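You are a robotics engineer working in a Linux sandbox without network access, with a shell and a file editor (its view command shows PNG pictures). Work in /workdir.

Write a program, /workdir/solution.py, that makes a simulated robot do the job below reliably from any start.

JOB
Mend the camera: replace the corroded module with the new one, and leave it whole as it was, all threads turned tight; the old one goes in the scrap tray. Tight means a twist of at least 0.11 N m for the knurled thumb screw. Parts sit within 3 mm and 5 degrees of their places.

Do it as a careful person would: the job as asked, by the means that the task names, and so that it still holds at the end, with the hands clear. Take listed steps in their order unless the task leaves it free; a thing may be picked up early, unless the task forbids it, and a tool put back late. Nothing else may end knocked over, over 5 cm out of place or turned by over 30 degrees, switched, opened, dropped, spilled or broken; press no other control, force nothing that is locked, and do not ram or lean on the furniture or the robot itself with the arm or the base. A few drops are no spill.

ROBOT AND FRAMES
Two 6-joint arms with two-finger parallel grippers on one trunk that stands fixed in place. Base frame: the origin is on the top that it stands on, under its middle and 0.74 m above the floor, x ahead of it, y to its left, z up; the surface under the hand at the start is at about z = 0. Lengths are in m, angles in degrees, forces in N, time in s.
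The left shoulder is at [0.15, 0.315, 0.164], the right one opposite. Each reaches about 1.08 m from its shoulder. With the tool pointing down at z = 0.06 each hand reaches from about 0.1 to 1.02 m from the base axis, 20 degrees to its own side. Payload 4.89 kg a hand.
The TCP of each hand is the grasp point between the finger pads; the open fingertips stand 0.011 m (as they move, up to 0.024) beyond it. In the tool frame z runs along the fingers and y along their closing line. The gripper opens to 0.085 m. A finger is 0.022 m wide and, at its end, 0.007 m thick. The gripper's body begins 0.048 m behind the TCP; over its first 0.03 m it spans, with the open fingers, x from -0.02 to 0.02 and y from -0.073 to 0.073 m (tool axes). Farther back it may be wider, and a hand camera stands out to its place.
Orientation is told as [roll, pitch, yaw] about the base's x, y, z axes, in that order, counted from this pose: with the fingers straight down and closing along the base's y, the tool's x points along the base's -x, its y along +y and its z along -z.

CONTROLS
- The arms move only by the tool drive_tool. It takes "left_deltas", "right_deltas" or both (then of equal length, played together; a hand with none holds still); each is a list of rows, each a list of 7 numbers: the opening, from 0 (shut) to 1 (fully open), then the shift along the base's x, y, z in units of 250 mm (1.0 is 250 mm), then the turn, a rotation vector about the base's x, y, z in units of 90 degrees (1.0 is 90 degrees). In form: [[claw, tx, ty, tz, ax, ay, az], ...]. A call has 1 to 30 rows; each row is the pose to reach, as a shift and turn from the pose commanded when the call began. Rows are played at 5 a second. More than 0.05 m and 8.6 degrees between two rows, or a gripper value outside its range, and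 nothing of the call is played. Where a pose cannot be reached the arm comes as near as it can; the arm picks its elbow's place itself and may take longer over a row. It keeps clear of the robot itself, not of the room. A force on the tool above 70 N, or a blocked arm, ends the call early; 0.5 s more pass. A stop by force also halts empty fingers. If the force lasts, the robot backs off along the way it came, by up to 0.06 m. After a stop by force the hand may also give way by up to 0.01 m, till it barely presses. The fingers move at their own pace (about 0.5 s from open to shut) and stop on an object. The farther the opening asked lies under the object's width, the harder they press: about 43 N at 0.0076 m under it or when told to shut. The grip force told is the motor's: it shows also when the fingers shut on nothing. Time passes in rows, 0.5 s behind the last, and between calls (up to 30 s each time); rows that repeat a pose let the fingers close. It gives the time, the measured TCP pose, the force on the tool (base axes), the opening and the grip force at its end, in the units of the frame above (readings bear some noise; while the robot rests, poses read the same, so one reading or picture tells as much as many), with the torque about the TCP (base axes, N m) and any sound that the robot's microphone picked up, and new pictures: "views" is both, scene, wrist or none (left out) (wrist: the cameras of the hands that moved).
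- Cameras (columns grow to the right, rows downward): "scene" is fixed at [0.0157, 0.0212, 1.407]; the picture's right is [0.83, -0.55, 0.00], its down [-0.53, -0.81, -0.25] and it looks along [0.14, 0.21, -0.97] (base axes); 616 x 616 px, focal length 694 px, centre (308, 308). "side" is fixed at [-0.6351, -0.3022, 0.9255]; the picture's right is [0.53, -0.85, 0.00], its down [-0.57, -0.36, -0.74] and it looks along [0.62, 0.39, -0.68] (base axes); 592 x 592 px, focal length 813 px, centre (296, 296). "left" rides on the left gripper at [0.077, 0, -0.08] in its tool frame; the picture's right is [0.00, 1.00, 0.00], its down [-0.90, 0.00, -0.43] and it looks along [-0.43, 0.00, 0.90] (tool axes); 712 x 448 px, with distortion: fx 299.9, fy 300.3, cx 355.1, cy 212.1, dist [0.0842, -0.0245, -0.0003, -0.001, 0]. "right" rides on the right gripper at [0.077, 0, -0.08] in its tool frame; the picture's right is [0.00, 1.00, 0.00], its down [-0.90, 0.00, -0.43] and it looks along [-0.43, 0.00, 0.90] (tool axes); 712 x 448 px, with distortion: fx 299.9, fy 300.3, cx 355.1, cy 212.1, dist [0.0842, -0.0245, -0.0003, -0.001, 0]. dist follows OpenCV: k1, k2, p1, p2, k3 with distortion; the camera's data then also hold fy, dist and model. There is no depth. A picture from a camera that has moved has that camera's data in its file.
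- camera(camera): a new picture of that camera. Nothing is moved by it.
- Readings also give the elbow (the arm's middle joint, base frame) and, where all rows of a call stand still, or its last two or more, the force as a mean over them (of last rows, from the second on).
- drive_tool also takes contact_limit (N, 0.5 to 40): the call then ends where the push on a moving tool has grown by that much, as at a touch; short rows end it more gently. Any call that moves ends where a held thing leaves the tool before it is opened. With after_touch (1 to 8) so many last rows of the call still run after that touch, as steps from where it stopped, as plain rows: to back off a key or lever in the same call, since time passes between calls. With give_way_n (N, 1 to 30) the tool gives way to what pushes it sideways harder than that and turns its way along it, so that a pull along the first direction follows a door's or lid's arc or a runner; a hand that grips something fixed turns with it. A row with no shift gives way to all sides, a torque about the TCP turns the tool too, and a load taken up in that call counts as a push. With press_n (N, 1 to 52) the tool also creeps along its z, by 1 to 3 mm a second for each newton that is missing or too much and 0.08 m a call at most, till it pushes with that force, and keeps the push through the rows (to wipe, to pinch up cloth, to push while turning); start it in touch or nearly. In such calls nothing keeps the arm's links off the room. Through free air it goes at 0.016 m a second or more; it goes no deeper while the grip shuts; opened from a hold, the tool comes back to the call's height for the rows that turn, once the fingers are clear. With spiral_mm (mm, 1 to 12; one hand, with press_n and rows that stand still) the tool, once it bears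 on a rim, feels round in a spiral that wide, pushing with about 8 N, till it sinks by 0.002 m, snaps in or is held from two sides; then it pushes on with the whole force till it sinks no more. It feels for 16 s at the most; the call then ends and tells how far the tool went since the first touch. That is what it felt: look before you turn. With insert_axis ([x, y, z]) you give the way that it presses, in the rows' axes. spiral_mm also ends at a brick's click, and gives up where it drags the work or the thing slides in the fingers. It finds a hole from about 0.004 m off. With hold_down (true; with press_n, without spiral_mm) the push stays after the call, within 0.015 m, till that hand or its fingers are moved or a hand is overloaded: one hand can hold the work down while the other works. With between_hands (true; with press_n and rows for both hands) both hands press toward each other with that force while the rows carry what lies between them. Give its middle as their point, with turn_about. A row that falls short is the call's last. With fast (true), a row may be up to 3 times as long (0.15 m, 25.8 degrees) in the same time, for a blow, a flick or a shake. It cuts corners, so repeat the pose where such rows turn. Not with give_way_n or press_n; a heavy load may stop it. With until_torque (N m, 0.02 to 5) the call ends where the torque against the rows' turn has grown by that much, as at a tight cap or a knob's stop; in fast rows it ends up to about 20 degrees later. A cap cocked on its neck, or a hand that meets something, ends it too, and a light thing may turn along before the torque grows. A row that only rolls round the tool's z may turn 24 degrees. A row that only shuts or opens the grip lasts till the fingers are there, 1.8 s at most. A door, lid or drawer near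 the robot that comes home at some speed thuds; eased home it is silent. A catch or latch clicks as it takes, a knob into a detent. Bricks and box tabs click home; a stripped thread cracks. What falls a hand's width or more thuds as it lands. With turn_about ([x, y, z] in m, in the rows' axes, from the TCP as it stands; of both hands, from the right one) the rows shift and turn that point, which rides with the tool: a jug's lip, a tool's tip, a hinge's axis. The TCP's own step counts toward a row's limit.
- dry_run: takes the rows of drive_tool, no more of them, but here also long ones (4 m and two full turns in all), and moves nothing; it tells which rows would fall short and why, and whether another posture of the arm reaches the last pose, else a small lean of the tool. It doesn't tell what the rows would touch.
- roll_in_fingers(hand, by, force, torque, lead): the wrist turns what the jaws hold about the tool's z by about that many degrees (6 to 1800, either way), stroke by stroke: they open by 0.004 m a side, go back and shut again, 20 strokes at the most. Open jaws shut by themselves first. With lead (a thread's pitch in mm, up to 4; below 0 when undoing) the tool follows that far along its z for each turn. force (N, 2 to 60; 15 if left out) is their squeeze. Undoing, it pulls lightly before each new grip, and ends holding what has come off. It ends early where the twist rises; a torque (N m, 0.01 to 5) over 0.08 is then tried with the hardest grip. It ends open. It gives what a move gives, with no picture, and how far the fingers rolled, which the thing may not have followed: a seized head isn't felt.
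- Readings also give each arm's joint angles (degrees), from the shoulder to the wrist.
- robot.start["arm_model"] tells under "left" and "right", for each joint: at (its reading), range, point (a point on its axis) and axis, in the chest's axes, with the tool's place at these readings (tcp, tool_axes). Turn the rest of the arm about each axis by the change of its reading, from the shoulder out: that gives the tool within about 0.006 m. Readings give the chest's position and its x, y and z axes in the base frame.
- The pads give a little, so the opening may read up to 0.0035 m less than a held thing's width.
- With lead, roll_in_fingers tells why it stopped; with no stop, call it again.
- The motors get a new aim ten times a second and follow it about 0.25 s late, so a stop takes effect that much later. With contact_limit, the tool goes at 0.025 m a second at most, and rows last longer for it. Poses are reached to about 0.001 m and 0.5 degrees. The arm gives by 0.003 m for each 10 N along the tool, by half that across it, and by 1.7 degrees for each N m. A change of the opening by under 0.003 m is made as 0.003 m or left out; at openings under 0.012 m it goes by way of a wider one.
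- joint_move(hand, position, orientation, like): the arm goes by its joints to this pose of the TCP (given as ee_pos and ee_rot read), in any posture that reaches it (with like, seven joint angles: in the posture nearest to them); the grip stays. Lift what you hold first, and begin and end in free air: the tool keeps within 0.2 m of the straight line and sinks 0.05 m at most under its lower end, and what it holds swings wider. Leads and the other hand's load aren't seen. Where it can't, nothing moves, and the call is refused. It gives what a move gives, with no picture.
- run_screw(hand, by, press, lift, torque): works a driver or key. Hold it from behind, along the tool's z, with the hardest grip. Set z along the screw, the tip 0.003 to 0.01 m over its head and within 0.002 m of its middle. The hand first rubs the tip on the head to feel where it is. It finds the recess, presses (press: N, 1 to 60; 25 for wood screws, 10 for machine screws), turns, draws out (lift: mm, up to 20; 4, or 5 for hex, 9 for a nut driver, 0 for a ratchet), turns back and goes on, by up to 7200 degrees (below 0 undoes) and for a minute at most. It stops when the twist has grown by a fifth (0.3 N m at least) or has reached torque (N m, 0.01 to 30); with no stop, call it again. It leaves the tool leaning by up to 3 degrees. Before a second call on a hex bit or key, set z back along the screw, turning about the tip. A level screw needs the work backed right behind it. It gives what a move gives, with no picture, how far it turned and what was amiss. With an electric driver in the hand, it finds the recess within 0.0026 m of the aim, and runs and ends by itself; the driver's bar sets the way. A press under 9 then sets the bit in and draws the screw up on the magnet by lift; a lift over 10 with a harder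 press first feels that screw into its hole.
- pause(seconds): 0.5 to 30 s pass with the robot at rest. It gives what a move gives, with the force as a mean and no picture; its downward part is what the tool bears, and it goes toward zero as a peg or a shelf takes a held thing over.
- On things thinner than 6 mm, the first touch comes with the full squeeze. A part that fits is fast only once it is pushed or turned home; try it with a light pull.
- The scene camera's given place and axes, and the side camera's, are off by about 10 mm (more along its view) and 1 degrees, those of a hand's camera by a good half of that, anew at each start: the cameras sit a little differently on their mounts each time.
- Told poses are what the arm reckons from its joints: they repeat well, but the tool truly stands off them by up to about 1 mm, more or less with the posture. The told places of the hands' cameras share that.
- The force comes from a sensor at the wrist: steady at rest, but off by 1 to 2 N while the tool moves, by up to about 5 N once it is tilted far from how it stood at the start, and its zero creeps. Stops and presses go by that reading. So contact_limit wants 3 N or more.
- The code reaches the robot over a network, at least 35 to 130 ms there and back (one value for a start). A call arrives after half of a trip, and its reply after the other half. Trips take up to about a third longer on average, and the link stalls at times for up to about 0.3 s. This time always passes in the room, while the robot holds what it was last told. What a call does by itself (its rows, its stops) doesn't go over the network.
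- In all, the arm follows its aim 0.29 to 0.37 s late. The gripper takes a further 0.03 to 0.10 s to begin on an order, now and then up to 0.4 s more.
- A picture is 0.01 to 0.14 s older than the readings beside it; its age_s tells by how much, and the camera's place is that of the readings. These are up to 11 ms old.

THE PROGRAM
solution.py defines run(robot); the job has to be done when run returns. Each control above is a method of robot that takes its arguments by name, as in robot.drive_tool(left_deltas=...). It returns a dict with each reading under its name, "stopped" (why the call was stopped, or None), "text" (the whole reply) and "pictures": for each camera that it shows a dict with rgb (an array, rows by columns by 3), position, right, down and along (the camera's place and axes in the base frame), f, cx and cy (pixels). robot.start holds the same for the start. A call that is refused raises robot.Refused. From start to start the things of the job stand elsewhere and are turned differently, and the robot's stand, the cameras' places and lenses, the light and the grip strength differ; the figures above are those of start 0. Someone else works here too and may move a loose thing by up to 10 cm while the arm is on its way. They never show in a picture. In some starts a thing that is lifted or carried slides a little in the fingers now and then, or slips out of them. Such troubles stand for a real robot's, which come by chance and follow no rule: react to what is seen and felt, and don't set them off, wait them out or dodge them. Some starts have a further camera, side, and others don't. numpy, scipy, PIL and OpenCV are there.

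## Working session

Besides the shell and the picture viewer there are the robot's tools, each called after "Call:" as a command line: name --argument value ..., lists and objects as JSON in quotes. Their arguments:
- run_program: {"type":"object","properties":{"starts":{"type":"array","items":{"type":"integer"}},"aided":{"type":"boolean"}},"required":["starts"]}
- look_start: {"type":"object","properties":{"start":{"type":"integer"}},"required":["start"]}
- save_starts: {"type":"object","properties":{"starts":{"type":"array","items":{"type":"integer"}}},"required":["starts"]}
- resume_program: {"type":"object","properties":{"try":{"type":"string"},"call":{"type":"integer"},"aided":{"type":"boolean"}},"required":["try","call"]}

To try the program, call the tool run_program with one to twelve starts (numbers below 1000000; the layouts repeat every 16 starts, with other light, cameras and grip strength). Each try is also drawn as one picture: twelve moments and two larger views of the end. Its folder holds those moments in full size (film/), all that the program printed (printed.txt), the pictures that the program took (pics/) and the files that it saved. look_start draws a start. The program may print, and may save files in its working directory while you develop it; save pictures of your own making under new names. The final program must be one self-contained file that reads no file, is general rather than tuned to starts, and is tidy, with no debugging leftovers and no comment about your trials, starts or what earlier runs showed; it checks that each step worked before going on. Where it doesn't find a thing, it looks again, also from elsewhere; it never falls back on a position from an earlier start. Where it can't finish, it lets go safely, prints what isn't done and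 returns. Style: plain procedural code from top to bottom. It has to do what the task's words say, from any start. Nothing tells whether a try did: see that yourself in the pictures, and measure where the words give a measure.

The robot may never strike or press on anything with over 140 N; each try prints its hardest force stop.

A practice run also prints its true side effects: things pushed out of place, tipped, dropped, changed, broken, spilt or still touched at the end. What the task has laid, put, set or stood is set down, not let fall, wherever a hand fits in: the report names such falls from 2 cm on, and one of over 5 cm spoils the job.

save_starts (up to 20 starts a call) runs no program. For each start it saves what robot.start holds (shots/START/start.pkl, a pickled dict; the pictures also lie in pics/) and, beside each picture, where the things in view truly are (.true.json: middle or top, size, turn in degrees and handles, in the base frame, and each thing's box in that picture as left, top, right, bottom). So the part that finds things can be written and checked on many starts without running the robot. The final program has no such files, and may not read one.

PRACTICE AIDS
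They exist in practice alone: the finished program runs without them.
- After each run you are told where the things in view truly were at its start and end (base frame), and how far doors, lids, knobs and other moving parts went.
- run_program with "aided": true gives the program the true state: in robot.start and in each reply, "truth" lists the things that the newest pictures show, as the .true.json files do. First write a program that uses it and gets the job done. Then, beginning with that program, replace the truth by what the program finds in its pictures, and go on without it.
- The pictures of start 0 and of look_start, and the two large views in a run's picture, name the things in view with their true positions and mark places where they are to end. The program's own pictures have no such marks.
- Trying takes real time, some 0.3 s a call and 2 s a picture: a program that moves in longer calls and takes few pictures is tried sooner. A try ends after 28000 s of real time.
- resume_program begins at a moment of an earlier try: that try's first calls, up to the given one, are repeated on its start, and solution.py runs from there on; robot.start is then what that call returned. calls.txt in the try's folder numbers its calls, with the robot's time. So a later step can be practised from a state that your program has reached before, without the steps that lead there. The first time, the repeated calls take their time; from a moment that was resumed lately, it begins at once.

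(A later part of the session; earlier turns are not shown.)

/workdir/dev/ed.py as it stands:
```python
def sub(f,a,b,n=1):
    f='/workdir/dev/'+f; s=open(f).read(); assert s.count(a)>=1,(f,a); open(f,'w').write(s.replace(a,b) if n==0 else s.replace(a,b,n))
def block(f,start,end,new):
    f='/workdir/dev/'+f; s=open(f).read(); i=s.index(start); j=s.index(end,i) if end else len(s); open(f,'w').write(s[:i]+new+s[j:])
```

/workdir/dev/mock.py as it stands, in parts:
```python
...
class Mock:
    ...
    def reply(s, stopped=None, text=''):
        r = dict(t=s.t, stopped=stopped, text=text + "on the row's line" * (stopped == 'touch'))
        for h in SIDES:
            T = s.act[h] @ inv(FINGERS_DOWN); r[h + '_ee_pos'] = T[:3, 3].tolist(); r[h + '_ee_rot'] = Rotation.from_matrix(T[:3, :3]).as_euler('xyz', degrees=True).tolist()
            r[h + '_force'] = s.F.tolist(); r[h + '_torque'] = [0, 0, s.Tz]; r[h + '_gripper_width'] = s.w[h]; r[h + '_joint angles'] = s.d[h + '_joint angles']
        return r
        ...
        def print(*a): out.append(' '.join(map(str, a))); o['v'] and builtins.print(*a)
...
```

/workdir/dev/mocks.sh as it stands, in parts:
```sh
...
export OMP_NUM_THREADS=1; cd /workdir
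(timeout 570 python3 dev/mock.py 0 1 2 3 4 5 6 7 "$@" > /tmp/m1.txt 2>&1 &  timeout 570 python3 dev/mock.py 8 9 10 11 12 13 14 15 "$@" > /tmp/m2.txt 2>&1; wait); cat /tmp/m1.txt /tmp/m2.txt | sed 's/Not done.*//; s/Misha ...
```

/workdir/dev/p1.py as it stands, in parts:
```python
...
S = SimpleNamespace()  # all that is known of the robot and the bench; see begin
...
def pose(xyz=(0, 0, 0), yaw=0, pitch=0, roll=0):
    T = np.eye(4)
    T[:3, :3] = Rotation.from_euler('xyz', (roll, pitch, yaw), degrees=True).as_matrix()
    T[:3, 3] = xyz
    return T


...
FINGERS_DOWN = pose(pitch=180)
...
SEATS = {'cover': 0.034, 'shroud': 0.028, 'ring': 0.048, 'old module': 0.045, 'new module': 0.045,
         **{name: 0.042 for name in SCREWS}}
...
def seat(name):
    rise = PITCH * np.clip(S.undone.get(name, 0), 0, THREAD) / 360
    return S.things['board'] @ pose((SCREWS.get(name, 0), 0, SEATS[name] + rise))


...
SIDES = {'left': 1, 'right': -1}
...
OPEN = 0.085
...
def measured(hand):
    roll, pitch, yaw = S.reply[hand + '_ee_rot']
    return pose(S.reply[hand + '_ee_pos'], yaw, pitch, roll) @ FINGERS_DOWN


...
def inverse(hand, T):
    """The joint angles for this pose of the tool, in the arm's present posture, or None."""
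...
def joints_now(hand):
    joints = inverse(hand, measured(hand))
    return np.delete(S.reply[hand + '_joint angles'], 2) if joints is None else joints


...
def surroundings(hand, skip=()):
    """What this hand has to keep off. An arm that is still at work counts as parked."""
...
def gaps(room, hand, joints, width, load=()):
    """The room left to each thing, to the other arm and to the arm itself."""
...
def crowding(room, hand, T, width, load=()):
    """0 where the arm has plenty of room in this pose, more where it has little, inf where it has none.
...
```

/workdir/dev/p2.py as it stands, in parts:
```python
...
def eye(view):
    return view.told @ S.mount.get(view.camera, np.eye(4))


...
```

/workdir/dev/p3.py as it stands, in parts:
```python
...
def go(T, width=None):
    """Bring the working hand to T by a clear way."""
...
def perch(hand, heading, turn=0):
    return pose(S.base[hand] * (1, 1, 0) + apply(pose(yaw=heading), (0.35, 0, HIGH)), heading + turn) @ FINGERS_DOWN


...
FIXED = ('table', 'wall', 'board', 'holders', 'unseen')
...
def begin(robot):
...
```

```bash
cd /workdir; cat dev/p1.py
```

```text
"""Mend the dome camera: open it, scrap the corroded module, plug in the new one, close it up.

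Poses are 4 x 4 matrices in the base frame, lengths are in m (in mm where things are described),
angles in degrees. Every thing is described by a few solids, which serve both to find it in
pictures and to keep the arms off it.
"""
from itertools import islice, product
from types import SimpleNamespace

import cv2
import numpy as np
from numpy.linalg import inv, norm
from scipy.optimize import least_squares
from scipy.spatial.transform import Rotation

S = SimpleNamespace()  # all that is known of the robot and the bench; see begin
UP = np.array([0.0, 0.0, 1.0])


class Trouble(Exception):
    """A step did not work."""


# ---------------------------------------------------------------- poses

def pose(xyz=(0, 0, 0), yaw=0, pitch=0, roll=0):
    T = np.eye(4)
    T[:3, :3] = Rotation.from_euler('xyz', (roll, pitch, yaw), degrees=True).as_matrix()
    T[:3, 3] = xyz
    return T


def apply(T, points):
    return np.asarray(points) @ T[:3, :3].T + T[:3, 3]


def nudged(T, shift=(0, 0, 0), turn=(0, 0, 0)):
    """T, shifted and turned (a rotation vector) about its own origin, in the base's axes."""
    T = T.copy()
    T[:3, :3] = Rotation.from_rotvec(turn, degrees=True).as_matrix() @ T[:3, :3]
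    T[:3, 3] += shift
    return T


def difference(A, B):
    """The shift and the turn that lead from A to B."""
    return B[:3, 3] - A[:3, 3], Rotation.from_matrix(B[:3, :3] @ A[:3, :3].T).as_rotvec(degrees=True)


def close(A, B, distance, angle):
    shift, turn = difference(A, B)
    return norm(shift) < distance and norm(turn) < angle


def yaw_of(T):
    return np.degrees(np.arctan2(T[1, 0], T[0, 0]))


def wrapped(angle, period=360):
    return (angle + period / 2) % period - period / 2


def backed(tool, distance):
    tool = tool.copy()
    tool[:3, 3] -= distance * tool[:3, 2]
    return tool


FINGERS_DOWN = pose(pitch=180)


# ---------------------------------------------------------------- the things

def solid(colour, length, width, low, high, x=0, y=0, corner=0, edge=None, frame=np.eye(4)):
    """An upright box with rounded corners. edge: its 'rim' or its 'outline' shows crisply."""
    half, corner = np.array([length, width, high - low]) / 2000, corner / 1000
    place = frame @ pose(np.array([x, y, (low + high) / 2]) / 1000)
    arc = np.radians(np.linspace(0, 90, 11 if corner else 1))
    quarter = half[:2] - corner + corner * np.c_[np.cos(arc), np.sin(arc)]
    rim = np.unique(np.vstack([quarter * (i, j) for i in (1, -1) for j in (1, -1)]).round(7), axis=0)
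    points = apply(place, np.vstack([np.c_[rim, np.full(len(rim), z)] for z in (half[2], -half[2])]))
    edge = {None: None, 'rim': points[:len(rim)], 'outline': points}[edge]
    return SimpleNamespace(colour=colour, half=half, corner=corner, place=place, points=points, edge=edge)


def disc(colour, diameter, low, high, **more):
    return solid(colour, diameter, diameter, low, high, corner=diameter / 2, **more)


def tapered(colour, *profile):
    """A round solid with these (diameter, height) from the bottom up."""
    whole = disc(colour, profile[0][0], profile[0][1], profile[-1][1])
    whole.points = whole.edge = np.vstack([disc(colour, size, z, z, edge='rim').edge for size, z in profile])
    return whole


def placed(solids, T):
    return [SimpleNamespace(**{**vars(s), 'place': T @ s.place, 'points': apply(T, s.points),
                               'edge': None if s.edge is None else apply(T, s.edge)}) for s in solids]


def module(colour):
    return [solid('any', 17.5, 7.5, -21, -15), solid('green', 30, 30, -15, -13, edge='outline'),
            solid(colour, 30, 30, -13, 2.5, edge='outline'), disc('dark', 13, 2.5, 21, edge='outline')]


SCREWS = {'left thumb screw': -0.062, 'right thumb screw': 0.062}
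HEAD, PITCH, THREAD = 0.016, 0.0007, 6.3 * 360
MODELS = {
    'table': [solid('table', 1460, 880, -40, 0, y=135)],
    'wall': [solid(None, 4000, 200, -700, 2000, y=690), solid(None, 4000, 260, 750, 2000, y=460)],  # with its shelf
    'board': [solid('wood', 200, 130, 0, 12, edge='rim'),
              solid('white', 156, 90, 12, 34, corner=40, edge='rim'), disc(None, 54, 33, 34.5),
              disc(None, 7, 34, 41, x=-40, y=27), disc(None, 7, 34, 41, x=40, y=-27),
              solid('any', 17, 14, 12, 30, y=51), solid(None, 16, 42, 0, 24, x=3, y=80, corner=7),
              solid(None, 64, 12, 0, 7, frame=pose((0.036, 0.106, 0), 18))]
             + [disc('any', 13, 12, 15, x=x, y=y) for x in (-88, 88) for y in (-53, 53)],
    'holders': [solid('wood', 100, 34, 0, 18, x=-210, y=-33), solid('any', 146, 24, 0, 5, x=-210, y=-33),
                solid('dark', 50, 40, 0, 12, x=190, y=-33), solid('any', 96, 24, 0, 5, x=190, y=-33)],
    **{name: [disc('metal', 16, 4, 15, edge='outline'), disc('any', 8.5, 0, 4), disc('any', 4, -14, 0, edge='outline')]
       for name in SCREWS},
    'cover': [solid('white', 156, 90, 0, 8, corner=40, edge='rim'),
              disc(None, 58, 8, 35), disc(None, 55, 35, 46), disc(None, 42, 46, 55),
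              disc(None, 6.6, 8, 8.1, x=-40, y=27, edge='rim'), disc(None, 6.6, 8, 8.1, x=40, y=-27, edge='rim')],
    'shroud': [tapered('dark', (50, 0), (50, 22), (45.5, 36)), disc('hollow', 40.5, 36, 36.1, edge='rim'),
               disc('hollow', 45, -0.1, 0, edge='rim')],
    'ring': [disc('green', 38, 0, 9.6, edge='outline'), disc(None, 33, 9.6, 9.7),
             disc(None, 14.8, 9.7, 9.8, edge='rim'), disc(None, 14.8, -0.1, 0, edge='rim')],
    'old module': module('rust'),
    'new module': module('metal'),
    'tray': [solid('red', 130, 100, 0, 4, corner=6)]
            + [solid('red', 3, 100, 0, 25, x=x) for x in (-63.5, 63.5)]
            + [solid('red', 130, 3, 0, 25, y=y) for y in (-48.5, 48.5)],
    'leaflet': [solid('any', 420, 2, 0, 297, frame=pose((0, -0.0965, 0), roll=-26.8)),
                solid('any', 420, 2, 0, 272, frame=pose((0, 0.0965, 0), roll=12.6))],
    'unseen': [solid(None, 1200, 460, 0, 265, y=360)],
    'stand': [disc(None, 100, 0, 45), solid(None, 190, 56, 45, 102, x=-35),
              disc(None, 38, 0, 900, frame=pose((-0.006, 0, 0.1), pitch=-12.4)),
              disc(None, 152, 0, 100, x=60, y=420), disc(None, 152, 0, 100, x=60, y=-420)],
}
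MODULES, ROUND = ('old module', 'new module'), ('shroud', 'ring', *SCREWS)
BERTH = {'table': 0.0005, 'wall': 0.03, 'leaflet': 0.008, 'unseen': 0.01, 'stand': 0.008}
SEATS = {'cover': 0.034, 'shroud': 0.028, 'ring': 0.048, 'old module': 0.045, 'new module': 0.045,
         **{name: 0.042 for name in SCREWS}}


def corners_of(name, T):
    return apply(T, np.vstack([s.points for s in MODELS[name]]))


def seat(name):
    rise = PITCH * np.clip(S.undone.get(name, 0), 0, THREAD) / 360
    return S.things['board'] @ pose((SCREWS.get(name, 0), 0, SEATS[name] + rise))


def seated(name):
    return name in SEATS and name in S.things and close(S.things[name], seat(name), 0.003, 181)


# ---------------------------------------------------------------- the arms

SIDES = {'left': 1, 'right': -1}
UPPER_ARM, FOREARM, OFFSET, WRIST = 0.425, 0.392, 0.134, (0.127, 0.1, 0.242)
JOINT_RANGE = np.array([(-166, 166), (-91, 108), (8, 161), (-62, 269), (-166, 166), (-172, 172)])
OWN_BERTHS = (0.028, 0.022, 0.033)
FLANGE = np.array([(*apply(pose(yaw=turn), (0.075, 0, -0.11)), 0.036) for turn in range(0, 360, 15)])
OPEN = 0.085


def other(hand):
    return 'right' if hand == 'left' else 'left'


def measured(hand):
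    roll, pitch, yaw = S.reply[hand + '_ee_rot']
    return pose(S.reply[hand + '_ee_pos'], yaw, pitch, roll) @ FINGERS_DOWN


def forward(hand, joints):
    """The tool's pose, and the links as (start, end, radius), from the foot out."""
    q1, q2, q4, q5, q6, q7 = np.radians(joints)
    s = SIDES[hand]
    out, aside = np.array([np.cos(q1), -s * np.sin(q1), 0]), np.array([-np.sin(q1), -s * np.cos(q1), 0])
    base = S.base[hand]
    elbow = base + UPPER_ARM * (np.sin(q2) * out + np.cos(q2) * UP)
    first = elbow + FOREARM * (np.sin(q2 + q4) * out + np.cos(q2 + q4) * UP) + (OFFSET - WRIST[0]) * aside
    second = first + WRIST[0] * aside
    axis = np.cos(q2 + q4 - q5) * out - np.sin(q2 + q4 - q5) * UP
    third = second + WRIST[1] * axis
    z = np.cos(q6) * aside + s * np.sin(q6) * np.cross(axis, aside)
    x = -np.cos(q7) * axis - s * np.sin(q7) * np.cross(axis, z)
    T = np.eye(4)
    T[:3] = np.c_[x, np.cross(z, x), z, third + WRIST[2] * z]
    return T, [(base - 0.1 * UP, base, 0.062), (base, base + 0.15 * aside, 0.062),
               (base + 0.138 * aside, elbow + 0.138 * aside, 0.054), (elbow + 0.15 * aside, elbow, 0.062),
               (elbow, first, 0.042), (first - 0.015 * aside, second, 0.045),
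               (second - 0.015 * axis, third, 0.045), (third - 0.015 * z, third + 0.11 * z, 0.041)]


def inverse(hand, T):
    """The joint angles for this pose of the tool, in the arm's present posture, or None."""
    mirror = np.array([1, SIDES[hand], 1])
    x, z = T[:3, 0] * mirror, T[:3, 2] * mirror
    wrist = (T[:3, 3] - S.base[hand]) * mirror - WRIST[2] * z
    if norm(wrist[:2]) < OFFSET + 0.02:
        return None
    heading = np.arctan2(wrist[1], wrist[0]) + np.arcsin(OFFSET / norm(wrist[:2]))
    out, aside = np.array([np.cos(heading), np.sin(heading), 0]), np.array([np.sin(heading), -np.cos(heading), 0])
    square = np.cross(aside, z)
    if norm(square) < 0.25:
        return None
    axis = np.sign(S.reply[hand + '_joint angles'][5]) * square / norm(square)
    u, v = (wrist - WRIST[1] * axis) @ out, wrist[2] - WRIST[1] * axis[2]
    bend = (u * u + v * v - UPPER_ARM ** 2 - FOREARM ** 2) / (2 * UPPER_ARM * FOREARM)
    if abs(bend) > 1:
        return None
    q4 = np.arccos(bend)
    q2 = np.arctan2(u, v) - np.arctan2(FOREARM * np.sin(q4), UPPER_ARM + FOREARM * bend)
    joints = np.degrees([-heading, q2, q4, q2 + q4 + np.arctan2(axis[2], axis @ out),
                         np.arctan2(square @ axis, aside @ z), np.arctan2(-x @ np.cross(axis, z), -x @ axis)])
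    joints[0], joints[3] = wrapped(joints[0]), wrapped(joints[3] - 105) + 105
    return joints if ((joints > JOINT_RANGE[:, 0]) & (joints < JOINT_RANGE[:, 1])).all() else None


def joints_now(hand):
    joints = inverse(hand, measured(hand))
    return np.delete(S.reply[hand + '_joint angles'], 2) if joints is None else joints


def fingertips(width):
    """How far the fingertips stand beyond the TCP at this opening."""
    return np.sqrt(0.057 ** 2 - (width / 2 - 0.0055) ** 2) - 0.0324


def hand_balls(width):
    """The gripper with its camera as balls (x, y, z, radius) in the tool's frame."""
    tip, half = fingertips(width), width / 2
    finger = [(x, half + 0.0035 + 0.0005 * k, tip - 0.0035 - 0.006 * k, 0.0035 + 0.0005 * k)
              for x in (-0.0075, 0, 0.0075) for k in range(6)]
    finger += [(x, half + 0.013 + (0.045 - 0.7 * half) * k, tip - 0.046 - (0.024 + tip) * k, 0.013)
               for x in (-0.008, 0.008) for k in (0, 0.33, 0.66, 1)]
    body = [(0, y, z, 0.022) for y in (-0.025, 0, 0.025) for z in (-0.068, -0.088)]
    body += [(0, 0, -0.115, 0.039), (-0.038, 0, -0.088, 0.022), (-0.038, 0, -0.106, 0.022),
             (0.083, 0, -0.094, 0.02), (0.055, 0, -0.108, 0.01)]
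    return np.vstack([finger, np.array(finger) * (1, -1, 1, 1), body])


def balls_along(start, end, radius):
    count = int(norm(np.subtract(end, start)) / max(0.6 * radius, 0.012)) + 2
    return np.c_[np.linspace(start, end, count), np.full(count, radius)]


def arm_balls(hand, joints, width, load=()):
    """Balls for each link and, last, for the gripper with its load."""
    T, links = forward(hand, joints)
    gripper = np.vstack([hand_balls(width), *load])
    return [balls_along(*link) for link in links] + [np.c_[apply(T, gripper[:, :3]), gripper[:, 3]]]


def carried(name, in_tool):
    points = np.vstack([apply(in_tool, s.points[::1 + len(s.points) // 20]) for s in MODELS[name]])
    return [np.c_[points, np.full(len(points), 0.001)]]


# ---------------------------------------------------------------- keeping clear

def surroundings(hand, skip=()):
    """What this hand has to keep off. An arm that is still at work counts as parked."""
    names = [name for name in S.things if name not in skip]
    solids = [s for name in names for s in MODELS[name]]
    idle = other(hand)
    joints = joints_now(idle) if hand == S.hand else S.parked[idle]
    return SimpleNamespace(
        frames=np.array([inv(S.things[name] @ s.place)[:3] for name in names for s in MODELS[name]]),
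        cores=np.array([s.half - (s.corner, s.corner, 0) for s in solids])[:, :, None],
        corners=np.array([s.corner for s in solids])[:, None],
        starts=np.cumsum([0] + [len(MODELS[name]) for name in names[:-1]]),
        berths=np.array([BERTH.get(name, 0) for name in names]),
        arm=np.vstack(arm_balls(idle, joints, OPEN)))


def distances(room, balls):
    """The distance of each ball from each thing, less the berth that the thing is given."""
    over = np.abs(room.frames[:, :, :3] @ balls[:, :3].T + room.frames[:, :, 3:]) - room.cores
    flat = np.hypot(*np.maximum(over[:, :2], 0).swapaxes(0, 1)) + np.minimum(over[:, :2].max(1), 0) - room.corners
    gap = np.hypot(np.maximum(flat, 0), np.maximum(over[:, 2], 0)) + np.minimum(np.maximum(flat, over[:, 2]), 0)
    return np.minimum.reduceat(gap - balls[:, 3], room.starts) - room.berths[:, None]


def apart(first, second):
    squares = (first[:, :3] ** 2).sum(1)[:, None] + (second[:, :3] ** 2).sum(1) - 2 * first[:, :3] @ second[:, :3].T
    return (np.sqrt(np.abs(squares)) - first[:, 3:] - second[:, 3]).min()


def gaps(room, hand, joints, width, load=()):
    """The room left to each thing, to the other arm and to the arm itself."""
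    links = arm_balls(hand, joints, width, load)
    moving, outer = np.vstack(links[2:]), np.vstack(links[5:])
    own = min(apart(links[8][:len(links[8]) - sum(map(len, load))], FLANGE + (*S.base[hand], 0)),
              *(apart(outer, links[k]) - berth for k, berth in enumerate(OWN_BERTHS)))
    return np.r_[distances(room, moving).min(1), apart(moving, room.arm) - 0.035 - S.caution, own - S.caution,
                 apart(links[8], links[4]) - 0.013]


def crowding(room, hand, T, width, load=()):
    """0 where the arm has plenty of room in this pose, more where it has little, inf where it has none.

    With no opening given, the pose is only aimed at, to push, and only the robot itself can be in its way.
    """
    joints = inverse(hand, T)
    if joints is None or any(norm(T[:3, 3] - place) < 0.08 for place in S.dead_ends[hand]):
        return np.inf
    left = gaps(room, hand, joints, width, load) if width else gaps(room, hand, joints, OPEN / 2)[-3:]
    return np.exp(-left / 0.012).sum() if left.min() > 0 else np.inf


def choose(options, skip=(), hands=None, most=60):
    """The first hand that can do any of the options (cost, checks, result), its best result and what that costs.

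    The checks are (pose, opening, load) for each pose that the hand has to take.
    """
    options = sorted(options, key=lambda option: option[0])
    for hand in hands or S.hands:
        room, now, known, found = surroundings(hand, skip), joints_now(hand), {}, []
        for cost, checks, result in options:
            for T, width, load in checks:
                key = (T.round(6).tobytes(), width, len(load))
                if key not in known:
                    known[key] = crowding(room, hand, T, width, load)
                cost += known[key]
                if cost == np.inf:
                    break
            else:
                way = np.array([now] + [inverse(hand, check[0]) for check in checks])
                found.append((cost + np.abs(np.diff(way, axis=0)).max(1).sum() / 400, result))
                if len(found) == most:
                    break
        if found:
            cost, result = min(found, key=lambda entry: entry[0])
            return hand, result, cost
    return None, None, np.inf


def between(hand, start, end):
    """Joint angles on the straight way from start to end, about 1 cm and 3 degrees apart."""
    reach = norm(forward(hand, start)[0][:3, 3] - forward(hand, end)[0][:3, 3])
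    return np.linspace(start, end, int(max(reach / 0.01, np.abs(end - start).max() / 3)) + 2)


def detours(hand, start, end, clear):
    """Ways from start to end that may be clear: over the top, back as the arm came, then by trees of random stops."""
    yield [start, end]
    for height in np.arange(0.02, 0.13, 0.02):
        above = [inverse(hand, nudged(forward(hand, joints)[0], height * UP)) for joints in (start, end)]
        if all(joints is not None for joints in above):
            yield [start, *above, end]
    trees = [[start]], [[end]]
    for stop in S.trail[hand][:-13:-1]:
        if clear(trees[0][-1][-1], stop):
            trees[0].append(trees[0][-1] + [stop])
            yield trees[0][-1] + [end]
    for attempt in range(4000):
        own, far = trees[attempt % 2], trees[1 - attempt % 2]
        branch = own[S.random.integers(len(own))]
        T, size = forward(hand, branch[-1])[0], S.random.uniform(0.1, 1)
        upright = np.degrees(np.cross(T[:3, 2], -UP)) * S.random.uniform()
        stop = inverse(hand, nudged(T, size * S.random.normal((0, 0, 0.04), 0.1),
                                    size * (upright + S.random.normal(0, 50) * UP)))
        if stop is not None and clear(branch[-1], stop):
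            own.append(branch + [stop])
            way = own[-1] + min(far, key=lambda branch: norm((branch[-1] - stop) * (1, 1, 1, 0.5, 0.5, 0.1)))[::-1]
            yield way[::-1] if attempt % 2 else way


def route(hand, start, end, width, load):
    """Stops in joint space, with a clear straight way from each to the next."""
    room, known = surroundings(hand), {}
    need = np.minimum.reduce([gaps(room, hand, joints, width, load) for joints in (start, end)])
    need = np.minimum(need - 0.002, 0.008)

    def clear(first, second):
        key = frozenset((first.tobytes(), second.tobytes()))
        if key not in known:
            way = S.random.permutation(between(hand, first, second))
            known[key] = all((gaps(room, hand, joints, width, load) > need).all() for joints in way)
        return known[key]

    for way in detours(hand, start, end, clear):
        if all(map(clear, way, way[1:])):
            stops = [0]
            while stops[-1] < len(way) - 1:
                stops.append(next(k for k in range(len(way) - 1, 0, -1) if clear(way[stops[-1]], way[k])))
            return [way[k] for k in stops]
    place = forward(hand, end)[0][:3, 3]
    if 'board' in S.things and norm((place - S.things['board'][:3, 3])[:2]) > 0.15:
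        S.dead_ends[hand].append(place)
    raise Trouble('there is no clear way for the %s arm' % hand)
```

```bash
cd /workdir; sed -n 1,420p dev/p3.py
```

```text
# ---------------------------------------------------------------- moving

STILL, HIGH = (0, 0, 0), 0.41


def play(steps, **options):
    """Drive the working hand by steps (opening, shift, turn). True if it went all the way."""
    hand = S.hand
    rows = [[float(x) for x in (width / OPEN, *np.divide(shift, 0.25), *np.divide(turn, 90))]
            for width, shift, turn in steps]
    try:
        S.reply = S.robot.drive_tool(**{hand + '_deltas': rows}, **options)
    except S.robot.Refused as refusal:
        raise Trouble('a move was refused (%s)' % refusal)
    whole = not S.reply['stopped'] and 'out of reach' not in S.reply['text']
    S.caution = min(S.caution + 0.004 * ('would meet' in S.reply['text']), 0.008)
    S.width[hand], S.snapped = steps[-1][0], S.snapped or 'snap' in S.reply['text']
    _, shift, turn = steps[-1]
    if whole:
        S.aim[hand] = nudged(S.aim[hand], shift, turn)
    elif "on the row's line" in S.reply['text'] and norm(shift) > 0:
        share = np.clip((measured(hand) - S.aim[hand])[:3, 3] @ shift / norm(shift) ** 2, 0, 1)
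        S.aim[hand] = nudged(S.aim[hand], share * shift, share * turn)
    else:
        S.aim[hand] = measured(hand)
    if S.held and opening() < S.held.width - 0.004:
        name, S.last_seen[S.held.name] = S.held.name, held_pose()
        S.held = None
        raise Trouble('the %s slipped out of the fingers' % name)
    return whole


def opening():
    return S.reply[S.hand + '_gripper_width']


def held_pose():
    return measured(S.hand) @ S.held.in_tool


def force():
    return np.array(S.reply[S.hand + '_force'])


def set_fingers(width):
    play([(width, STILL, STILL)] * 3)


def follow(poses, width=None, **options):
    """Drive through these poses, one to a row."""
    width = S.width[S.hand] if width is None else width
    poses = list(poses) + [poses[-1]]
    while poses:
        steps = []
        while poses and len(steps) < 30 and (not steps or norm(steps[-1][2]) < 110):
            steps.append((width, *difference(S.aim[S.hand], poses.pop(0))))
        if not play(steps, **options):
            return False
    return True


def straight(T, step=0.02, **options):
    """Drive to T in a straight line, by at most this step a row. True if it got there."""
    start = S.aim[S.hand]
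    shift, turn = difference(start, T)
    count = int(max(norm(shift) / step, norm(turn) / 6)) + 1
    return follow([nudged(start, shift * k / count, turn * k / count) for k in range(1, count + 1)], **options)


def shift_by(shift, step=0.02, **options):
    return straight(nudged(S.aim[S.hand], shift), step, **options)


def resync():
    """Take out half of what the hand, hanging free, stands off from its aim."""
    shift, turn = difference(S.aim[S.hand], measured(S.hand))
    S.aim[S.hand] = nudged(S.aim[S.hand], shift / 2, turn / 2)


def go(T, width=None):
    """Bring the working hand to T by a clear way."""
    hand = S.hand
    width = S.width[hand] if width is None else width
    end = inverse(hand, T)
    if end is None:
        raise Trouble('a pose is out of the reach of the %s arm' % hand)
    resync()
    load = carried(S.held.name, S.held.in_tool) if S.held else ()
    stops = route(hand, joints_now(hand), end, S.held.width if S.held else max(width, opening()), load)
    S.trail[hand] += stops
    for start, stop in zip(stops, stops[1:]):
        way, poses = [forward(hand, joints)[0] for joints in between(hand, start, stop)], [S.aim[hand]]
        for this, ahead in zip(way, way[1:] + [None]):
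            if ahead is None or not close(poses[-1], ahead, 0.036, 7):
                poses.append(this)
        if not follow(poses[1:], width):
            raise Trouble('the %s arm was held up on its way' % hand)
        resync()


def take_over(hand):
    """Make this the working hand; the other one gets out of its way."""
    if hand != S.hand:
        go(forward(S.hand, S.parked[S.hand])[0])
        S.hand = hand
    if hand not in S.mount:
        survey_board()
    move_board(S.boards[hand])


def perch(hand, heading, turn=0):
    return pose(S.base[hand] * (1, 1, 0) + apply(pose(yaw=heading), (0.35, 0, HIGH)), heading + turn) @ FINGERS_DOWN


def draw_in(hand, turn=0):
    """Draw a hand back toward its shoulder, where there is room even before the bench is known."""
    S.hand, (x, y, _) = hand, measured(hand)[:3, 3] - S.base[hand]
    T = perch(hand, np.degrees(np.arctan2(y, x)), turn)
    if crowding(surroundings(hand), hand, T, OPEN) < np.inf:
        go(T, OPEN)


def plan_parking(hand):
    """A pose high up in which this arm leaves the board to the other one."""
    column = balls_along(S.things['board'][:3, 3], S.things['board'][:3, 3] + 0.6 * UP, 0.05)
    options = []
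    for T in [measured(hand)] + [perch(hand, heading) for heading in range(0, 360, 20)]:
        joints = inverse(hand, T)
        if joints is not None:
            room = np.minimum([apart(balls, column) for balls in arm_balls(hand, joints, OPEN)[2:]], 0.2)
            cost = -20 * (room.min() + room[-1]) - 3 * min(norm(T[:3, 3] - S.base[other(hand)]), 1.1)
            options.append((cost, [(T, OPEN, ())], joints))
    joints = choose(options, hands=[hand])[1]
    return joints_now(hand) if joints is None else joints


# ---------------------------------------------------------------- looking

def turned(T, span=360, step=20):
    return [pose(yaw=turn) @ T for turn in range(0, span, step)]


RESTS = {
    **{name: turned(pose((0, 0, 0.015), pitch=90)) + turned(pose((0, 0, 0.021)), 180) for name in MODULES},
    **{name: turned(pose((0, 0, 0.008), pitch=90)) + [pose((0, 0, 0.015), pitch=180)] for name in SCREWS},
    'shroud': [np.eye(4)] + turned(pose((0, 0, 0.025), pitch=90)), 'ring': [np.eye(4)],
    'cover': turned(np.eye(4), 180), 'tray': turned(np.eye(4), 180)}
FIXED = ('table', 'wall', 'board', 'holders', 'unseen')
SURE = 0.55


def photo(camera=None):
    camera = camera or S.hand
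    return view_of(S.robot.camera(camera=camera)['pictures'][camera], camera)


def look_at(point, distance, yaw=None, unlike=()):
    """A picture of this point, from another side than those pictures. None if no hand can get there.

    With a yaw, it is taken by the working hand from about that side.
    """
    sight_line = [balls_along((0.077, 0, -0.08), (0.012, 0, distance - 0.05), 0.008)]
    options = []
    for turn in range(0, 360, 15):
        for pitch, roll in ((0, 0), (20, 0), (-20, 0), (0, 20), (0, -20), (40, 0), (-40, 0)):
            T = backed(pose(point, turn, pitch, roll) @ FINGERS_DOWN, distance)
            cost = (abs(pitch) + abs(roll)) / 40 + (0 if yaw is None else abs(wrapped(turn - yaw)) / 25)
            cost += sum(max(3 - 14 * norm(apply(T, sight_line[0][0, :3]) - view.told[:3, 3]), 0) for view in unlike)
            options.append((cost, [(T, OPEN, sight_line)], T))
    hand, T, _ = choose(options, ('cover', 'shroud', 'tray'), [S.hand] + [other(S.hand)] * (yaw is None), 30)
    if T is None:
        return None
    if hand != S.hand:
        take_over(hand)
    go(T, OPEN)
    return photo()


def move_board(T):
    """Put the board at T, with all that belongs to it."""
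    change = T @ inv(S.things['board'])
    for name in [name for name in S.things if name in FIXED or seated(name)]:
        S.things[name] = change @ S.things[name]


def assembly():
    """The names and the solids of the board and of the parts that sit on it."""
    names = ['board'] + [name for name in SEATS if seated(name)]
    return names, [s for name in names for s in placed(MODELS[name], inv(S.things['board']) @ S.things[name])]


def survey_board():
    """Measure the board and how the working hand's camera sits, from high up and then from nearby."""
    views = []
    for distance, yaws in ((0.34, (0, 120, 240)), (0.15, (270, 180, 90, 0))):
        for k, yaw in enumerate(yaws):
            point = apply(S.things['board'], (0.06 if k % 2 else -0.06, 0, 0.02))
            views.append(look_at(point, distance, yaw_of(S.things['board']) + yaw))
        views = [view for view in views if view is not None]
        names, solids = assembly()
        backs, guesses = [], []
        for view in views:
            back = backdrop(view, names)
            _, T = climb([back], solids, S.things['board'], UPRIGHT, 0.004 if S.hand in S.mount else 0.016, 6)
            if likeness(back, solids, T) > SURE:
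                backs.append(back)
                guesses.append(T)
        T, share = refine(backs, solids, S.things['board'], FLAT, guesses) if len(backs) > 1 else (None, 0)
        if share < 0.4:
            S.mount.pop(S.hand, None)
            raise Trouble('the camera on its board could not be made out')
        move_board(T)
        if 'unseen' in S.things:
            survey_table(views)
    S.boards[S.hand] = S.things['board']
    for view in views:
        update_map(backdrop(view))


def facing(views, T):
    """T or T turned end for end, whichever suits the two holders beside the board."""
    backs = [backdrop(view, ('holders',)) for view in views]
    return max((T, T @ pose(yaw=180)), key=lambda T: sum(gain(back, MODELS['holders'], T) for back in backs))


def survey_table(views):
    """Find the leaflet behind the board, the tray and the new module, as far as these pictures show them."""
    move_board(facing(views, S.things['board']))
    backs, solids = [backdrop(view, ('leaflet',)) for view in views], MODELS['leaflet']
    starts = [S.things['board'] @ pose((x, y, 0), turn)
              for x in (-0.15, 0, 0.15) for y in (0.25, 0.35) for turn in (-20, 0, 20)]
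    best, T = max((climb(backs, solids, T, FLAT, 0.04, 5) for T in starts), key=lambda result: result[0])
    beside = [T @ pose(apply(pose(yaw=turn), (0.02, 0, 0))) for turn in range(0, 360, 90)]
    if best > 5000 and all(sum(gain(back, solids, T) for back in backs) < best - 300 for T in beside):
        S.things['leaflet'] = T
        del S.things['unseen']
    for name in ('tray', 'new module'):
        found = [entry for view in views for entry in sightings(name, backdrop(view, (name,)), SURE)]
        if found:
            S.things[name] = max(found, key=lambda entry: entry[0])[1]


def board_guesses():
    """Where the board may be: by the pictures of the start, then by looking round a little with each hand."""
    solids, views = MODELS['board'] + placed(MODELS['cover'], pose((0, 0, SEATS['cover']))), S.first_views
    for turn, hand in product((0, 120, -120, 0), SIDES):
        S.things = {'stand': np.eye(4)}
        found = [entry for view in views for entry in detect(backdrop(view), solids, turned(np.eye(4), 180, 30))]
        like, T = max(found, key=lambda entry: entry[0], default=(0, None))
        if like > SURE:
            yield facing(views, T)
        draw_in(hand, turn)
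        views = [photo(), photo('scene')]


def find_bench():
    """Find and measure the board, and leave it to the nearer arm."""
    for hand in SIDES:
        S.hand = hand
        shift_by(max(HIGH - S.aim[hand][2, 3], 0) * UP, 0.035)
        S.parked[hand] = joints_now(hand)
    for T in board_guesses():
        S.things.update({name: T for name in FIXED})
        S.things.update({name: seat(name) for name in SEATS if name != 'new module'})
        near, far = S.hands = sorted(SIDES, key=lambda hand: norm(S.base[hand] - T[:3, 3]))
        S.map_centre, S.map = T[:3, 3], np.zeros(MAP_SIDE ** 2, int)
        draw_in(far)
        S.hand, S.parked[far] = near, joints_now(far)
        try:
            survey_board()
        except Trouble as trouble:
            print('Looking again:', trouble)
            go(forward(near, S.parked[near])[0])
            continue
        S.parked[near] = joints_now(near)
        S.parked[far] = plan_parking(far)
        S.parked[near] = plan_parking(near)
        if np.abs(S.parked[far] - joints_now(far)).max() > 3:
            S.hand = far
            take_over(near)
        return
    raise Trouble('the camera was not found')


def fitted(name, back, T, step):
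    """The likeness and the pose of a thing that is roughly at T. A screw mirrors too much for one picture to place."""
    if name not in SCREWS:
        free = FLAT[:2] if name in ROUND and abs(T[2, 2]) > 0.99 else FLAT
        _, T = climb([back], MODELS[name], T, free, step)
        T, _ = refine([back], MODELS[name], T, free)
    return likeness(back, MODELS[name], T), T


def sightings(name, back, least):
    """Where this picture shows the thing resting on the table, with at least that likeness, as (likeness, pose)."""
    room = surroundings(S.hand, (name, 'table', 'unseen'))
    found = [fitted(name, back, T, 0.002) for like, T in detect(back, MODELS[name], RESTS[name]) if like > least - 0.15]
    return [(like, T) for like, T in found
            if like > least and distances(room, np.array([[*T[:2, 3], 0.006, 0]])).min() > -0.003]


def resting(name, T, place, turns):
    """Poses of the thing as it is at T, but level, standing on this place and turned by these angles."""
    upward = T[2, :3] * (np.abs(T[2, :3]) == np.abs(T[2, :3]).max())
    if name in ROUND:
        upward = T[2, :3] * ((0, 0, 1) if abs(T[2, 2]) > 0.7 else (1, 1, 0))
    tilt = np.cross(T[:3, :3] @ upward / norm(upward), UP)
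    level = nudged(T, -T[:3, 3], np.degrees(np.arcsin(norm(tilt))) * tilt / max(norm(tilt), 1e-9))
    level[2, 3] -= corners_of(name, level)[:, 2].min()
    return [pose(place, turn) @ level for turn in turns]


def levelled(name, T):
    return resting(name, T, T[:3, 3] * (1, 1, 0), [0])[0]


def note(name, T):
    """Note that the thing is at T. Of the ways round that look alike, it is taken to have turned the least."""
    before = S.things.get(name, S.last_seen.get(name, T))
    step = 2 if name in ROUND else 90 if name in MODULES and before[:3, 2] @ T[:3, 2] > 0.97 else 180
    alike = [T @ pose(yaw=turn) for turn in range(0, 360, 15 if name in SCREWS else step)]
    S.things[name] = min(alike, key=lambda T: norm(difference(before, T)[1]))
    S.traced.pop(name, None)


def sight(name, view):
    """Note where this picture shows the thing: where it is expected, or else anywhere. True if it does.

    Of a part that the hand has traced from its seat, the place is known better than a picture can tell.
    """
    back = backdrop(view, (name,))
    like, T = fitted(name, back, S.things[name], 0.003)
    if like < SURE + 0.1 and name not in SCREWS:
        like, T = max([(like, T)] + sightings(name, back, SURE + 0.1), key=lambda entry: entry[0])
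    if like < SURE:
        return False
    if name not in S.traced or not close(T, S.things[name], 0.0035, 4):
        note(name, T)
    update_map(backdrop(view))
    return True


def lose(name):
    if name in S.things:
        S.last_seen[name] = S.things.pop(name)
    S.traced.pop(name, None)


def attitudes(name):
    """Ways in which a thing may have come to lie."""
    if name in ('cover', 'tray'):
        return turned(np.eye(4), 180, 15)
    if name in SCREWS:
        return turned(pose(pitch=90)) + [pose(pitch=180)]
    return [pose(yaw=turn, pitch=tilt) @ pose(yaw=spin) for tilt in (0, 30, 60, 90, 120)
            for turn in range(0, 360 if tilt else 1, 30) for spin in range(0, 1 if name in ROUND else 180, 45)]


def borne(name, T):
    """True if a thing at T would neither float nor stick in another one. The base has a well at its middle."""
    corners, room = corners_of(name, T), surroundings(S.hand, ('unseen',))
    gap = (distances(room, np.c_[corners, np.zeros(len(corners))]).min(1) + room.berths).min()
    if name in SCREWS:
        return -0.005 < gap < 0.005 or close(T, seat(name), 0.003, 181)
    return -0.006 < gap < 0.014 or norm((T - seat('cover'))[:2, 3]) < 0.035 and 0.02 < T[2, 3] < 0.08


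def right_way_round(name, backs, solids, T):
    """Tell the ends of a round part apart: the shroud's by their widths, the ring's by the lamps on its top."""
    ways = [judged(backs, solids, T @ pose(pitch=turn)) for turn in (0, 180)]
    if name == 'shroud':
        return max(ways, key=lambda entry: entry[0])
    lamps, vote = disc(None, 26, 0, 0, edge='rim').edge, 0
    for back in backs:
        to_camera = inv(eye(back.view)) @ T
        toward = inv(to_camera)[2, 3] / norm(to_camera[:3, 3])
        spots = pixels(back.view, apply(to_camera, lamps + 0.005 * np.sign(toward) * UP))
        columns, rows = np.clip(np.round(spots), 0, np.array(back.known.shape[::-1]) - 1).astype(int).T
        green = back.view.suits[COLOURS.index('green'), rows, columns].astype(float)
        vote += toward ** 3 * ((0.8 - green) * back.known[rows, columns]).mean()
    return ways[int(vote < 0)]


def plug_way_round(backs, solids, T):
    """A module at T or a quarter turn from it, whichever has its plug where the pictures show cream colour."""
    def cream(T):
        return sum((back.view.suits[COLOURS.index('cream')][paint(back.view, solids, T)[0] == 0] - 0.35).sum()
                   for back in backs)

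    return max((T, T @ pose(yaw=90)), key=cream)


def locate(name, views, point):
    """How surely, and where, these pictures show a thing that lies anyhow near this point."""
    backs, free = [backdrop(view) for view in views], UPRIGHT if name in SCREWS else FREE
    for back in backs if name not in SCREWS else ():
        back.usual[~back.known], back.known = 0.6, ~back.hidden
    middle = pose(middle_of(MODELS[name]))
    solids = placed(MODELS[name], inv(middle))
    found = [fit_freely(backs, solids, [nudged(T, place) for T in attitudes(name)], free)
             for place in gathered(backs, solids, point)]
    if name in SEATS and norm((seat(name)[:3, 3] - point)[:2]) < 0.1:
        home = seat(name) @ middle
        found += [judged(backs, solids, home, free), fit_freely(backs, solids, [home], free)]
    if name in ('shroud', 'ring'):
        found = [right_way_round(name, backs, solids, T) for _, T in found]
    if name in MODULES:
        found = [(sure, plug_way_round(backs, solids, T)) for sure, T in found]
    found = [(sure, T @ inv(middle)) for sure, T in found]
    return max([(sure, T) for sure, T in found if borne(name, T)], key=lambda entry: entry[0], default=(0, None))


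def examine(name, point):
    """Look at this place from three sides, and note how the thing lies there. True if it is there."""
    for _ in range(2):
        point, views = np.array([*point[:2], 0.03]), []
        for _ in range(3):
            views += filter(None, [look_at(point, 0.13, unlike=views)])
```

```bash
cd /workdir; cat dev/first.py; ls runs 2>/dev/null | tail -3; ls -d */ | head -30
```

```text
"""first.py K: the first step with many start poses of the hands (mock)"""
import sys,glob,re,builtins
K=[int(x) for x in sys.argv[2:]]; N=int(sys.argv[1]); sys.argv=sys.argv[:1]
src=open('/workdir/dev/mock.py').read().split("if __name__")[0]; exec(src)
P={1:[],-1:[]}
for f in glob.glob('/workdir/runs/0[2-5]*/log.txt'):
    t=open(f).read(600); m=re.findall(r'c[12] \d+ [lr] (?:attempt>)?find_bench>shift_by>straight \d+ \[(.*?)\]',t)
    if len(m)==2:
        l,r=[np.array(x.split(','),float) for x in m]; P[1 if l[1]>0.3 else -1].append((int(f.split('start')[1].split('/')[0])%16,l,r))
import os
if os.environ.get('OLD'): draw_in=lambda *a: None
def print(*a): out.append(' '.join(map(str,a)))
_route=route
def route(*a):
    t=time.time()
    try: return _route(*a)
    finally: slow.append(time.time()-t)
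for n in K:
    res=[]
    own=[p for s in P for p in P[s] if p[0]==n]; side=1 if own[0][1][1]>0.3 else -1
    rng=np.random.default_rng(n)
    for j in range(N):
        l,r=own[j%len(own)][1:]; l,r=l.copy(),r.copy()
        far=r if side==1 else l
        if abs(far[1])<0.12: far[:2]=[rng.choice([0.383,0.383,0.47,0.56]),side*rng.uniform(0,0.085)]
        if n==15 and j%2==0: l,r=np.array([0.3833,-0.0564,0.41]),np.array([0.43,-0.4896,0.41])
        vars(S).clear(); m=Mock(n,{}); out=[]; slow=[]
        m.cmd={'left':pose(l)@FINGERS_DOWN,'right':pose(r)@FINGERS_DOWN}; m.act=dict(m.cmd); m.start.update(m.reply())
        board_guesses=lambda: iter([nudged(m.B,rng.normal(0,0.01,3)*(1,1,0),UP*rng.normal(0,1))])
        begin(m); S.caution,S.rakes_left,S.dead_ends=0,4,{h:[] for h in SIDES}
        try: find_bench(); ok='ok'
        except Trouble as e: ok='FAIL'
        res.append('%s%.0f/%.1f%s'%(ok,m.t,max(slow),m.warn or ''))
    builtins.print(n,*res,flush=True)
054_start189
054_start190
054_start191
__pycache__/
bak/
dev/
pics/
runs/
shots/
start0/
```

```bash
cd /workdir; cat > /tmp/di.py <<'EOF'
import sys
sys.argv=sys.argv[:1]
src=open('/workdir/dev/mock.py').read().split("if __name__")[0]; exec(src)
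n=15
m=Mock(n,{})
l,r=np.array([0.3833,-0.0564,0.41]),np.array([0.43,-0.4896,0.41])
m.cmd={'left':pose(l)@FINGERS_DOWN,'right':pose(r)@FINGERS_DOWN}; m.act=dict(m.cmd); m.start.update(m.reply())
begin(m); S.caution,S.rakes_left,S.dead_ends=0,4,{h:[] for h in SIDES}
print(m.B.round(3), S.base)
S.things={'stand':np.eye(4)}
for h in SIDES: S.parked[h]=joints_now(h)
T=m.B
S.things.update({name: T for name in FIXED})
S.things.update({name: seat(name) for name in SEATS if name != 'new module'})
for hand in SIDES:
    S.hand=hand
    x,y,_=measured(hand)[:3,3]-S.base[hand]
    h=np.degrees(np.arctan2(y,x))
    print(hand,h,joints_now(hand).round())
    for turn in (0,120,-120,-h):
        P=perch(hand,h,turn); j=inverse(hand,P)
        print(turn,P[:3,3].round(3),None if j is None else (j.round(),dict(zip(list(S.things)+['arm','own','x'],gaps(surroundings(hand),hand,j,OPEN).round(3)))))
EOF
python3 /tmp/di.py 2>&1 | sed 's/np.float64//g'; head -c 2500 runs/054_start191/log.txt
```

```text
[[ 0.    -1.     0.     0.032]
 [ 1.     0.     0.    -0.15 ]
 [ 0.     0.     1.     0.   ]
 [ 0.     0.     0.     1.   ]] {'left': array([0.06 , 0.42 , 0.164]), 'right': array([ 0.06 , -0.42 ,  0.164])}
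left -55.836622453100226 [42. 10. 70. 80. 90. 42.]
0 [0.257 0.13  0.41 ] (array([ 33., -22.,  98.,  76.,  90., -23.]), {'stand': (0.027), 'table': (0.11), 'wall': (0.147), 'board': (0.332), 'holders': (0.223), 'unseen': (-0.018), 'cover': (0.344), 'shroud': (0.39), 'ring': (0.397), 'old module': (0.402), 'left thumb screw': (0.468), 'right thumb screw': (0.348), 'arm': (0.256), 'own': (0.242), 'x': (0.103)})
120 [0.257 0.13  0.41 ] (array([ 33., -22.,  98.,  76.,  90.,  97.]), {'stand': (0.027), 'table': (0.11), 'wall': (0.147), 'board': (0.332), 'holders': (0.223), 'unseen': (-0.018), 'cover': (0.344), 'shroud': (0.39), 'ring': (0.397), 'old module': (0.402), 'left thumb screw': (0.468), 'right thumb screw': (0.348), 'arm': (0.229), 'own': (0.242), 'x': (0.111)})
-120 [0.257 0.13  0.41 ] (array([  33.,  -22.,   98.,   76.,   90., -143.]), {'stand': (0.027), 'table': (0.11), 'wall': (0.147), 'board': (0.332), 'holders': (0.223), 'unseen': (-0.018), 'cover': (0.344), 'shroud': (0.39), 'ring': (0.397), 'old module': (0.402), 'left thumb screw': (0.468), 'right thumb screw': (0.348), 'arm': (0.264), 'own': (0.242), 'x': (0.112)})
55.836622453100226 [0.257 0.13  0.41 ] (array([ 33., -22.,  98.,  76.,  90.,  33.]), {'stand': (0.027), 'table': (0.11), 'wall': (0.147), 'board': (0.332), 'holders': (0.223), 'unseen': (-0.018), 'cover': (0.344), 'shroud': (0.39), 'ring': (0.397), 'old module': (0.402), 'left thumb screw': (0.468), 'right thumb screw': (0.348), 'arm': (0.261), 'own': (0.242), 'x': (0.112)})
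right -10.627241502664358 [-31. -18.  96.  78.  90. -31.]
0 [ 0.404 -0.485  0.41 ] (array([-33., -22.,  98.,  76.,  90., -23.]), {'stand': (0.027), 'table': (0.11), 'wall': (0.204), 'board': (0.112), 'holders': (0.102), 'unseen': (0.125), 'cover': (0.112), 'shroud': (0.135), 'ring': (0.144), 'old module': (0.148), 'left thumb screw': (0.115), 'right thumb screw': (0.201), 'arm': (0.215), 'own': (0.242), 'x': (0.103)})
120 [ 0.404 -0.485  0.41 ] (array([ -33.,  -22.,   98.,   76.,   90., -143.]), {'stand': (0.027), 'table': (0.11), 'wall': (0.204), 'board': (0.112), 'holders': (0.102), 'unseen': (0.125), 'cover': (0.112), 'shroud': (0.135), 'ring': (0.144), 'old module': (0.148), 'left thumb screw': (0.115), 'right thumb screw': (0.201), 'arm': (0.215), 'own': (0.242), 'x': (0.112)})
-120 [ 0.404 -0.485  0.41 ] (array([-33., -22.,  98.,  76.,  90.,  97.]), {'stand': (0.027), 'table': (0.11), 'wall': (0.204), 'board': (0.112), 'holders': (0.102), 'unseen': (0.125), 'cover': (0.112), 'shroud': (0.135), 'ring': (0.144), 'old module': (0.148), 'left thumb screw': (0.115), 'right thumb screw': (0.201), 'arm': (0.215), 'own': (0.242), 'x': (0.111)})
10.627241502664358 [ 0.404 -0.485  0.41 ] (array([-33., -22.,  98.,  76.,  90., -33.]), {'stand': (0.027), 'table': (0.11), 'wall': (0.204), 'board': (0.112), 'holders': (0.102), 'unseen': (0.125), 'cover': (0.112), 'shroud': (0.135), 'ring': (0.144), 'old module': (0.148), 'left thumb screw': (0.115), 'right thumb screw': (0.201), 'arm': (0.215), 'own': (0.242), 'x': (0.097)})
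   c1 2 l find_bench>shift_by>straight 3 [0.3833, -0.0564, 0.4103] [-0.1, 0.2, -0.2] F [-0.2, -0.3, -0.1] Tz -0.01 w 0.0851 
   c2 3 r find_bench>shift_by>straight 4 [0.4299, -0.4896, 0.4099] [0.0, 0.0, 0.0] F [-0.3, 0.1, -0.4] Tz -0.01 w 0.0851 
Looking again: there is no clear way for the right arm
   c3 34 r attempt>find_bench>go 2 [0.43, -0.4897, 0.4098] [0.0, 0.0, 0.0] F [-0.5, -0.2, -0.2] Tz -0.01 w 0.0851 
   c4 37 l find_bench>board_guesses>go 11 [0.169, -0.1447, 0.4098] [0.1, 0.0, -46.7] F [0.1, 0.2, -0.3] Tz 0.02 w 0.0851 left hand out of reach, approached as far as the arm can: row 8 (row 8: the arm would meet the other arm; short by 0.008 m and 2.0 degrees)
Mishap: the left arm was held up on its way
   c5 38 l attempt>recover>set_fingers 3 [0.1693, -0.1447, 0.4099] [0.0, 0.1, -46.6] F [0.2, 0.5, 0.1] Tz 0.02 w 0.0851 
   c6 39 l recover>shift_by>straight 2 [0.1693, -0.1447, 0.4099] [0.0, 0.1, -46.6] F [0.2, 0.3, -0.1] Tz 0.02 w 0.0851 
   c7 40 l find_bench>shift_by>straight 2 [0.1693, -0.1447, 0.4099] [0.0, 0.1, -46.6] F [0.0, 0.2, -0.3] Tz 0.02 w 0.0851 
   c8 42 r find_bench>shift_by>straight 2 [0.4299, -0.4897, 0.4098] [0.0, 0.0, 0.0] F [-0.6, 0.0, -0.7] Tz -0.02 w 0.0851 
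   c9 46 r survey_board>look_at>go 11 [0.6011, -0.366, 0.5208] [0.0, -0.1, -2.8] F [-0.7, -0.6, 0.1] Tz 0.0 w 0.0851 right hand out of reach, approached as far as the arm can: row 9 (row 9: the arm would meet the other arm; short by 0.029 m and 0.0 degrees)
Looking again: the right arm was held up on its way
   c10 48 r attempt>find_bench>go 9 [0.4293, -0.4899, 0.4103] [0.0, 0.1, 0.0] F [-0.1, 0.0, 0.3] Tz 0.0 w 0.0851 
   c11 51 l find_bench>board_guesses>go 9 [0.218, -0.0973, 0.5451] [-0.2, 0.4, -0.1] F [-0.3, 0.3, -0.5] Tz 0.01 w 0.0851 
   c12 58 l find_bench>board_guesses>go 29 [-0.0197, -0.0315, 0.6165] [0.3, 0.0, -111.1] F [0.1, 0.0, -0.1] Tz 0.01 w 0.0851 
   c13 59 l find_bench>board_guesses>go 6 [-0.0359, -0.0211, 0.6222] [0.0, 0.1, -120.0] F [-0.3, 0.0, 0.0] Tz 0.01 w 0.0851 left hand out of reach, approached as far as the arm can: row 3 (row 3: the arm would meet the robot's body; short by 0.005 m and 2.0 degrees)
Mishap: the left arm was held up on its way
   c14 60 l attempt>recover>set_fingers 3 [-0.0358, -0.0211, 0.6222] [0.0, 0.1, -120.0] F [-0.1, 0.2, -0.3] Tz 0.0 w 0.0851 
   c15 62 l recover>shift_by>straight 2 [-0.0358, -0.0211, 0.6222] [0.0, 0.1, -120.0] F [-0.3, 0.1, -0.2] Tz 0.01 w 0.0851 
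   c16 63 l find_bench>shift_by>straight 2 [-0.0358, -0.02
```

```bash
cd /workdir/dev; python3 - <<'EOF'
exec(open('ed.py').read())
sub('p3.py',"if crowding(surroundings(hand), hand, T, OPEN) < np.inf:\n        go(T, OPEN)","if crowding(surroundings(hand, ('unseen',)), hand, T, OPEN) < np.inf:\n        go(T, OPEN)")
EOF
cd ..; (time python3 dev/first.py 4 15 0 1 2 3 4 5 6 > /tmp/f1.txt 2>&1) 2>&1 | grep real & (OLD=1 python3 dev/first.py 4 15 0 1 2 3 4 5 6 > /tmp/f0.txt 2>&1); wait; cat /tmp/f1.txt; echo; cat /tmp/f0.txt
```

```text
real	3m27.011s
15 ok53/0.2 ok52/0.2 ok53/0.2 ok53/0.2
0 ok46/0.1 ok50/0.2 ok47/0.1 ok45/0.1
1 ok41/0.1 ok41/0.2 ok43/0.1 ok43/0.1
2 ok58/0.1 ok56/0.1 ok62/0.1 ok58/0.1
3 ok48/0.2 ok43/0.1 ok40/0.1 ok41/0.1
4 ok40/0.1 ok44/0.1 ok43/0.1 ok41/0.1
5 ok59/0.1 ok61/0.1 ok58/0.1 ok56/0.1
6 ok70/0.1 ok59/0.1 ok54/0.1 ok59/0.1

15 ok75/0.3 ok64/0.2 ok85/0.2 ok51/0.2
0 ok44/0.1 ok48/0.1 ok43/0.1 ok46/0.2
1 ok56/0.2 ok38/0.2 ok47/0.1 ok41/0.1
2 ok57/0.1 ok56/0.1 ok61/0.2 ok57/0.1
3 ok42/0.2 ok39/0.1 ok41/0.1 ok44/0.1
4 ok40/0.1 ok44/0.2 ok40/0.1 ok43/0.2
5 ok57/0.1 ok57/0.1 ok58/0.1 ok52/0.1
6 ok68/0.2 ok57/0.1 ok54/0.1 ok59/0.1
```

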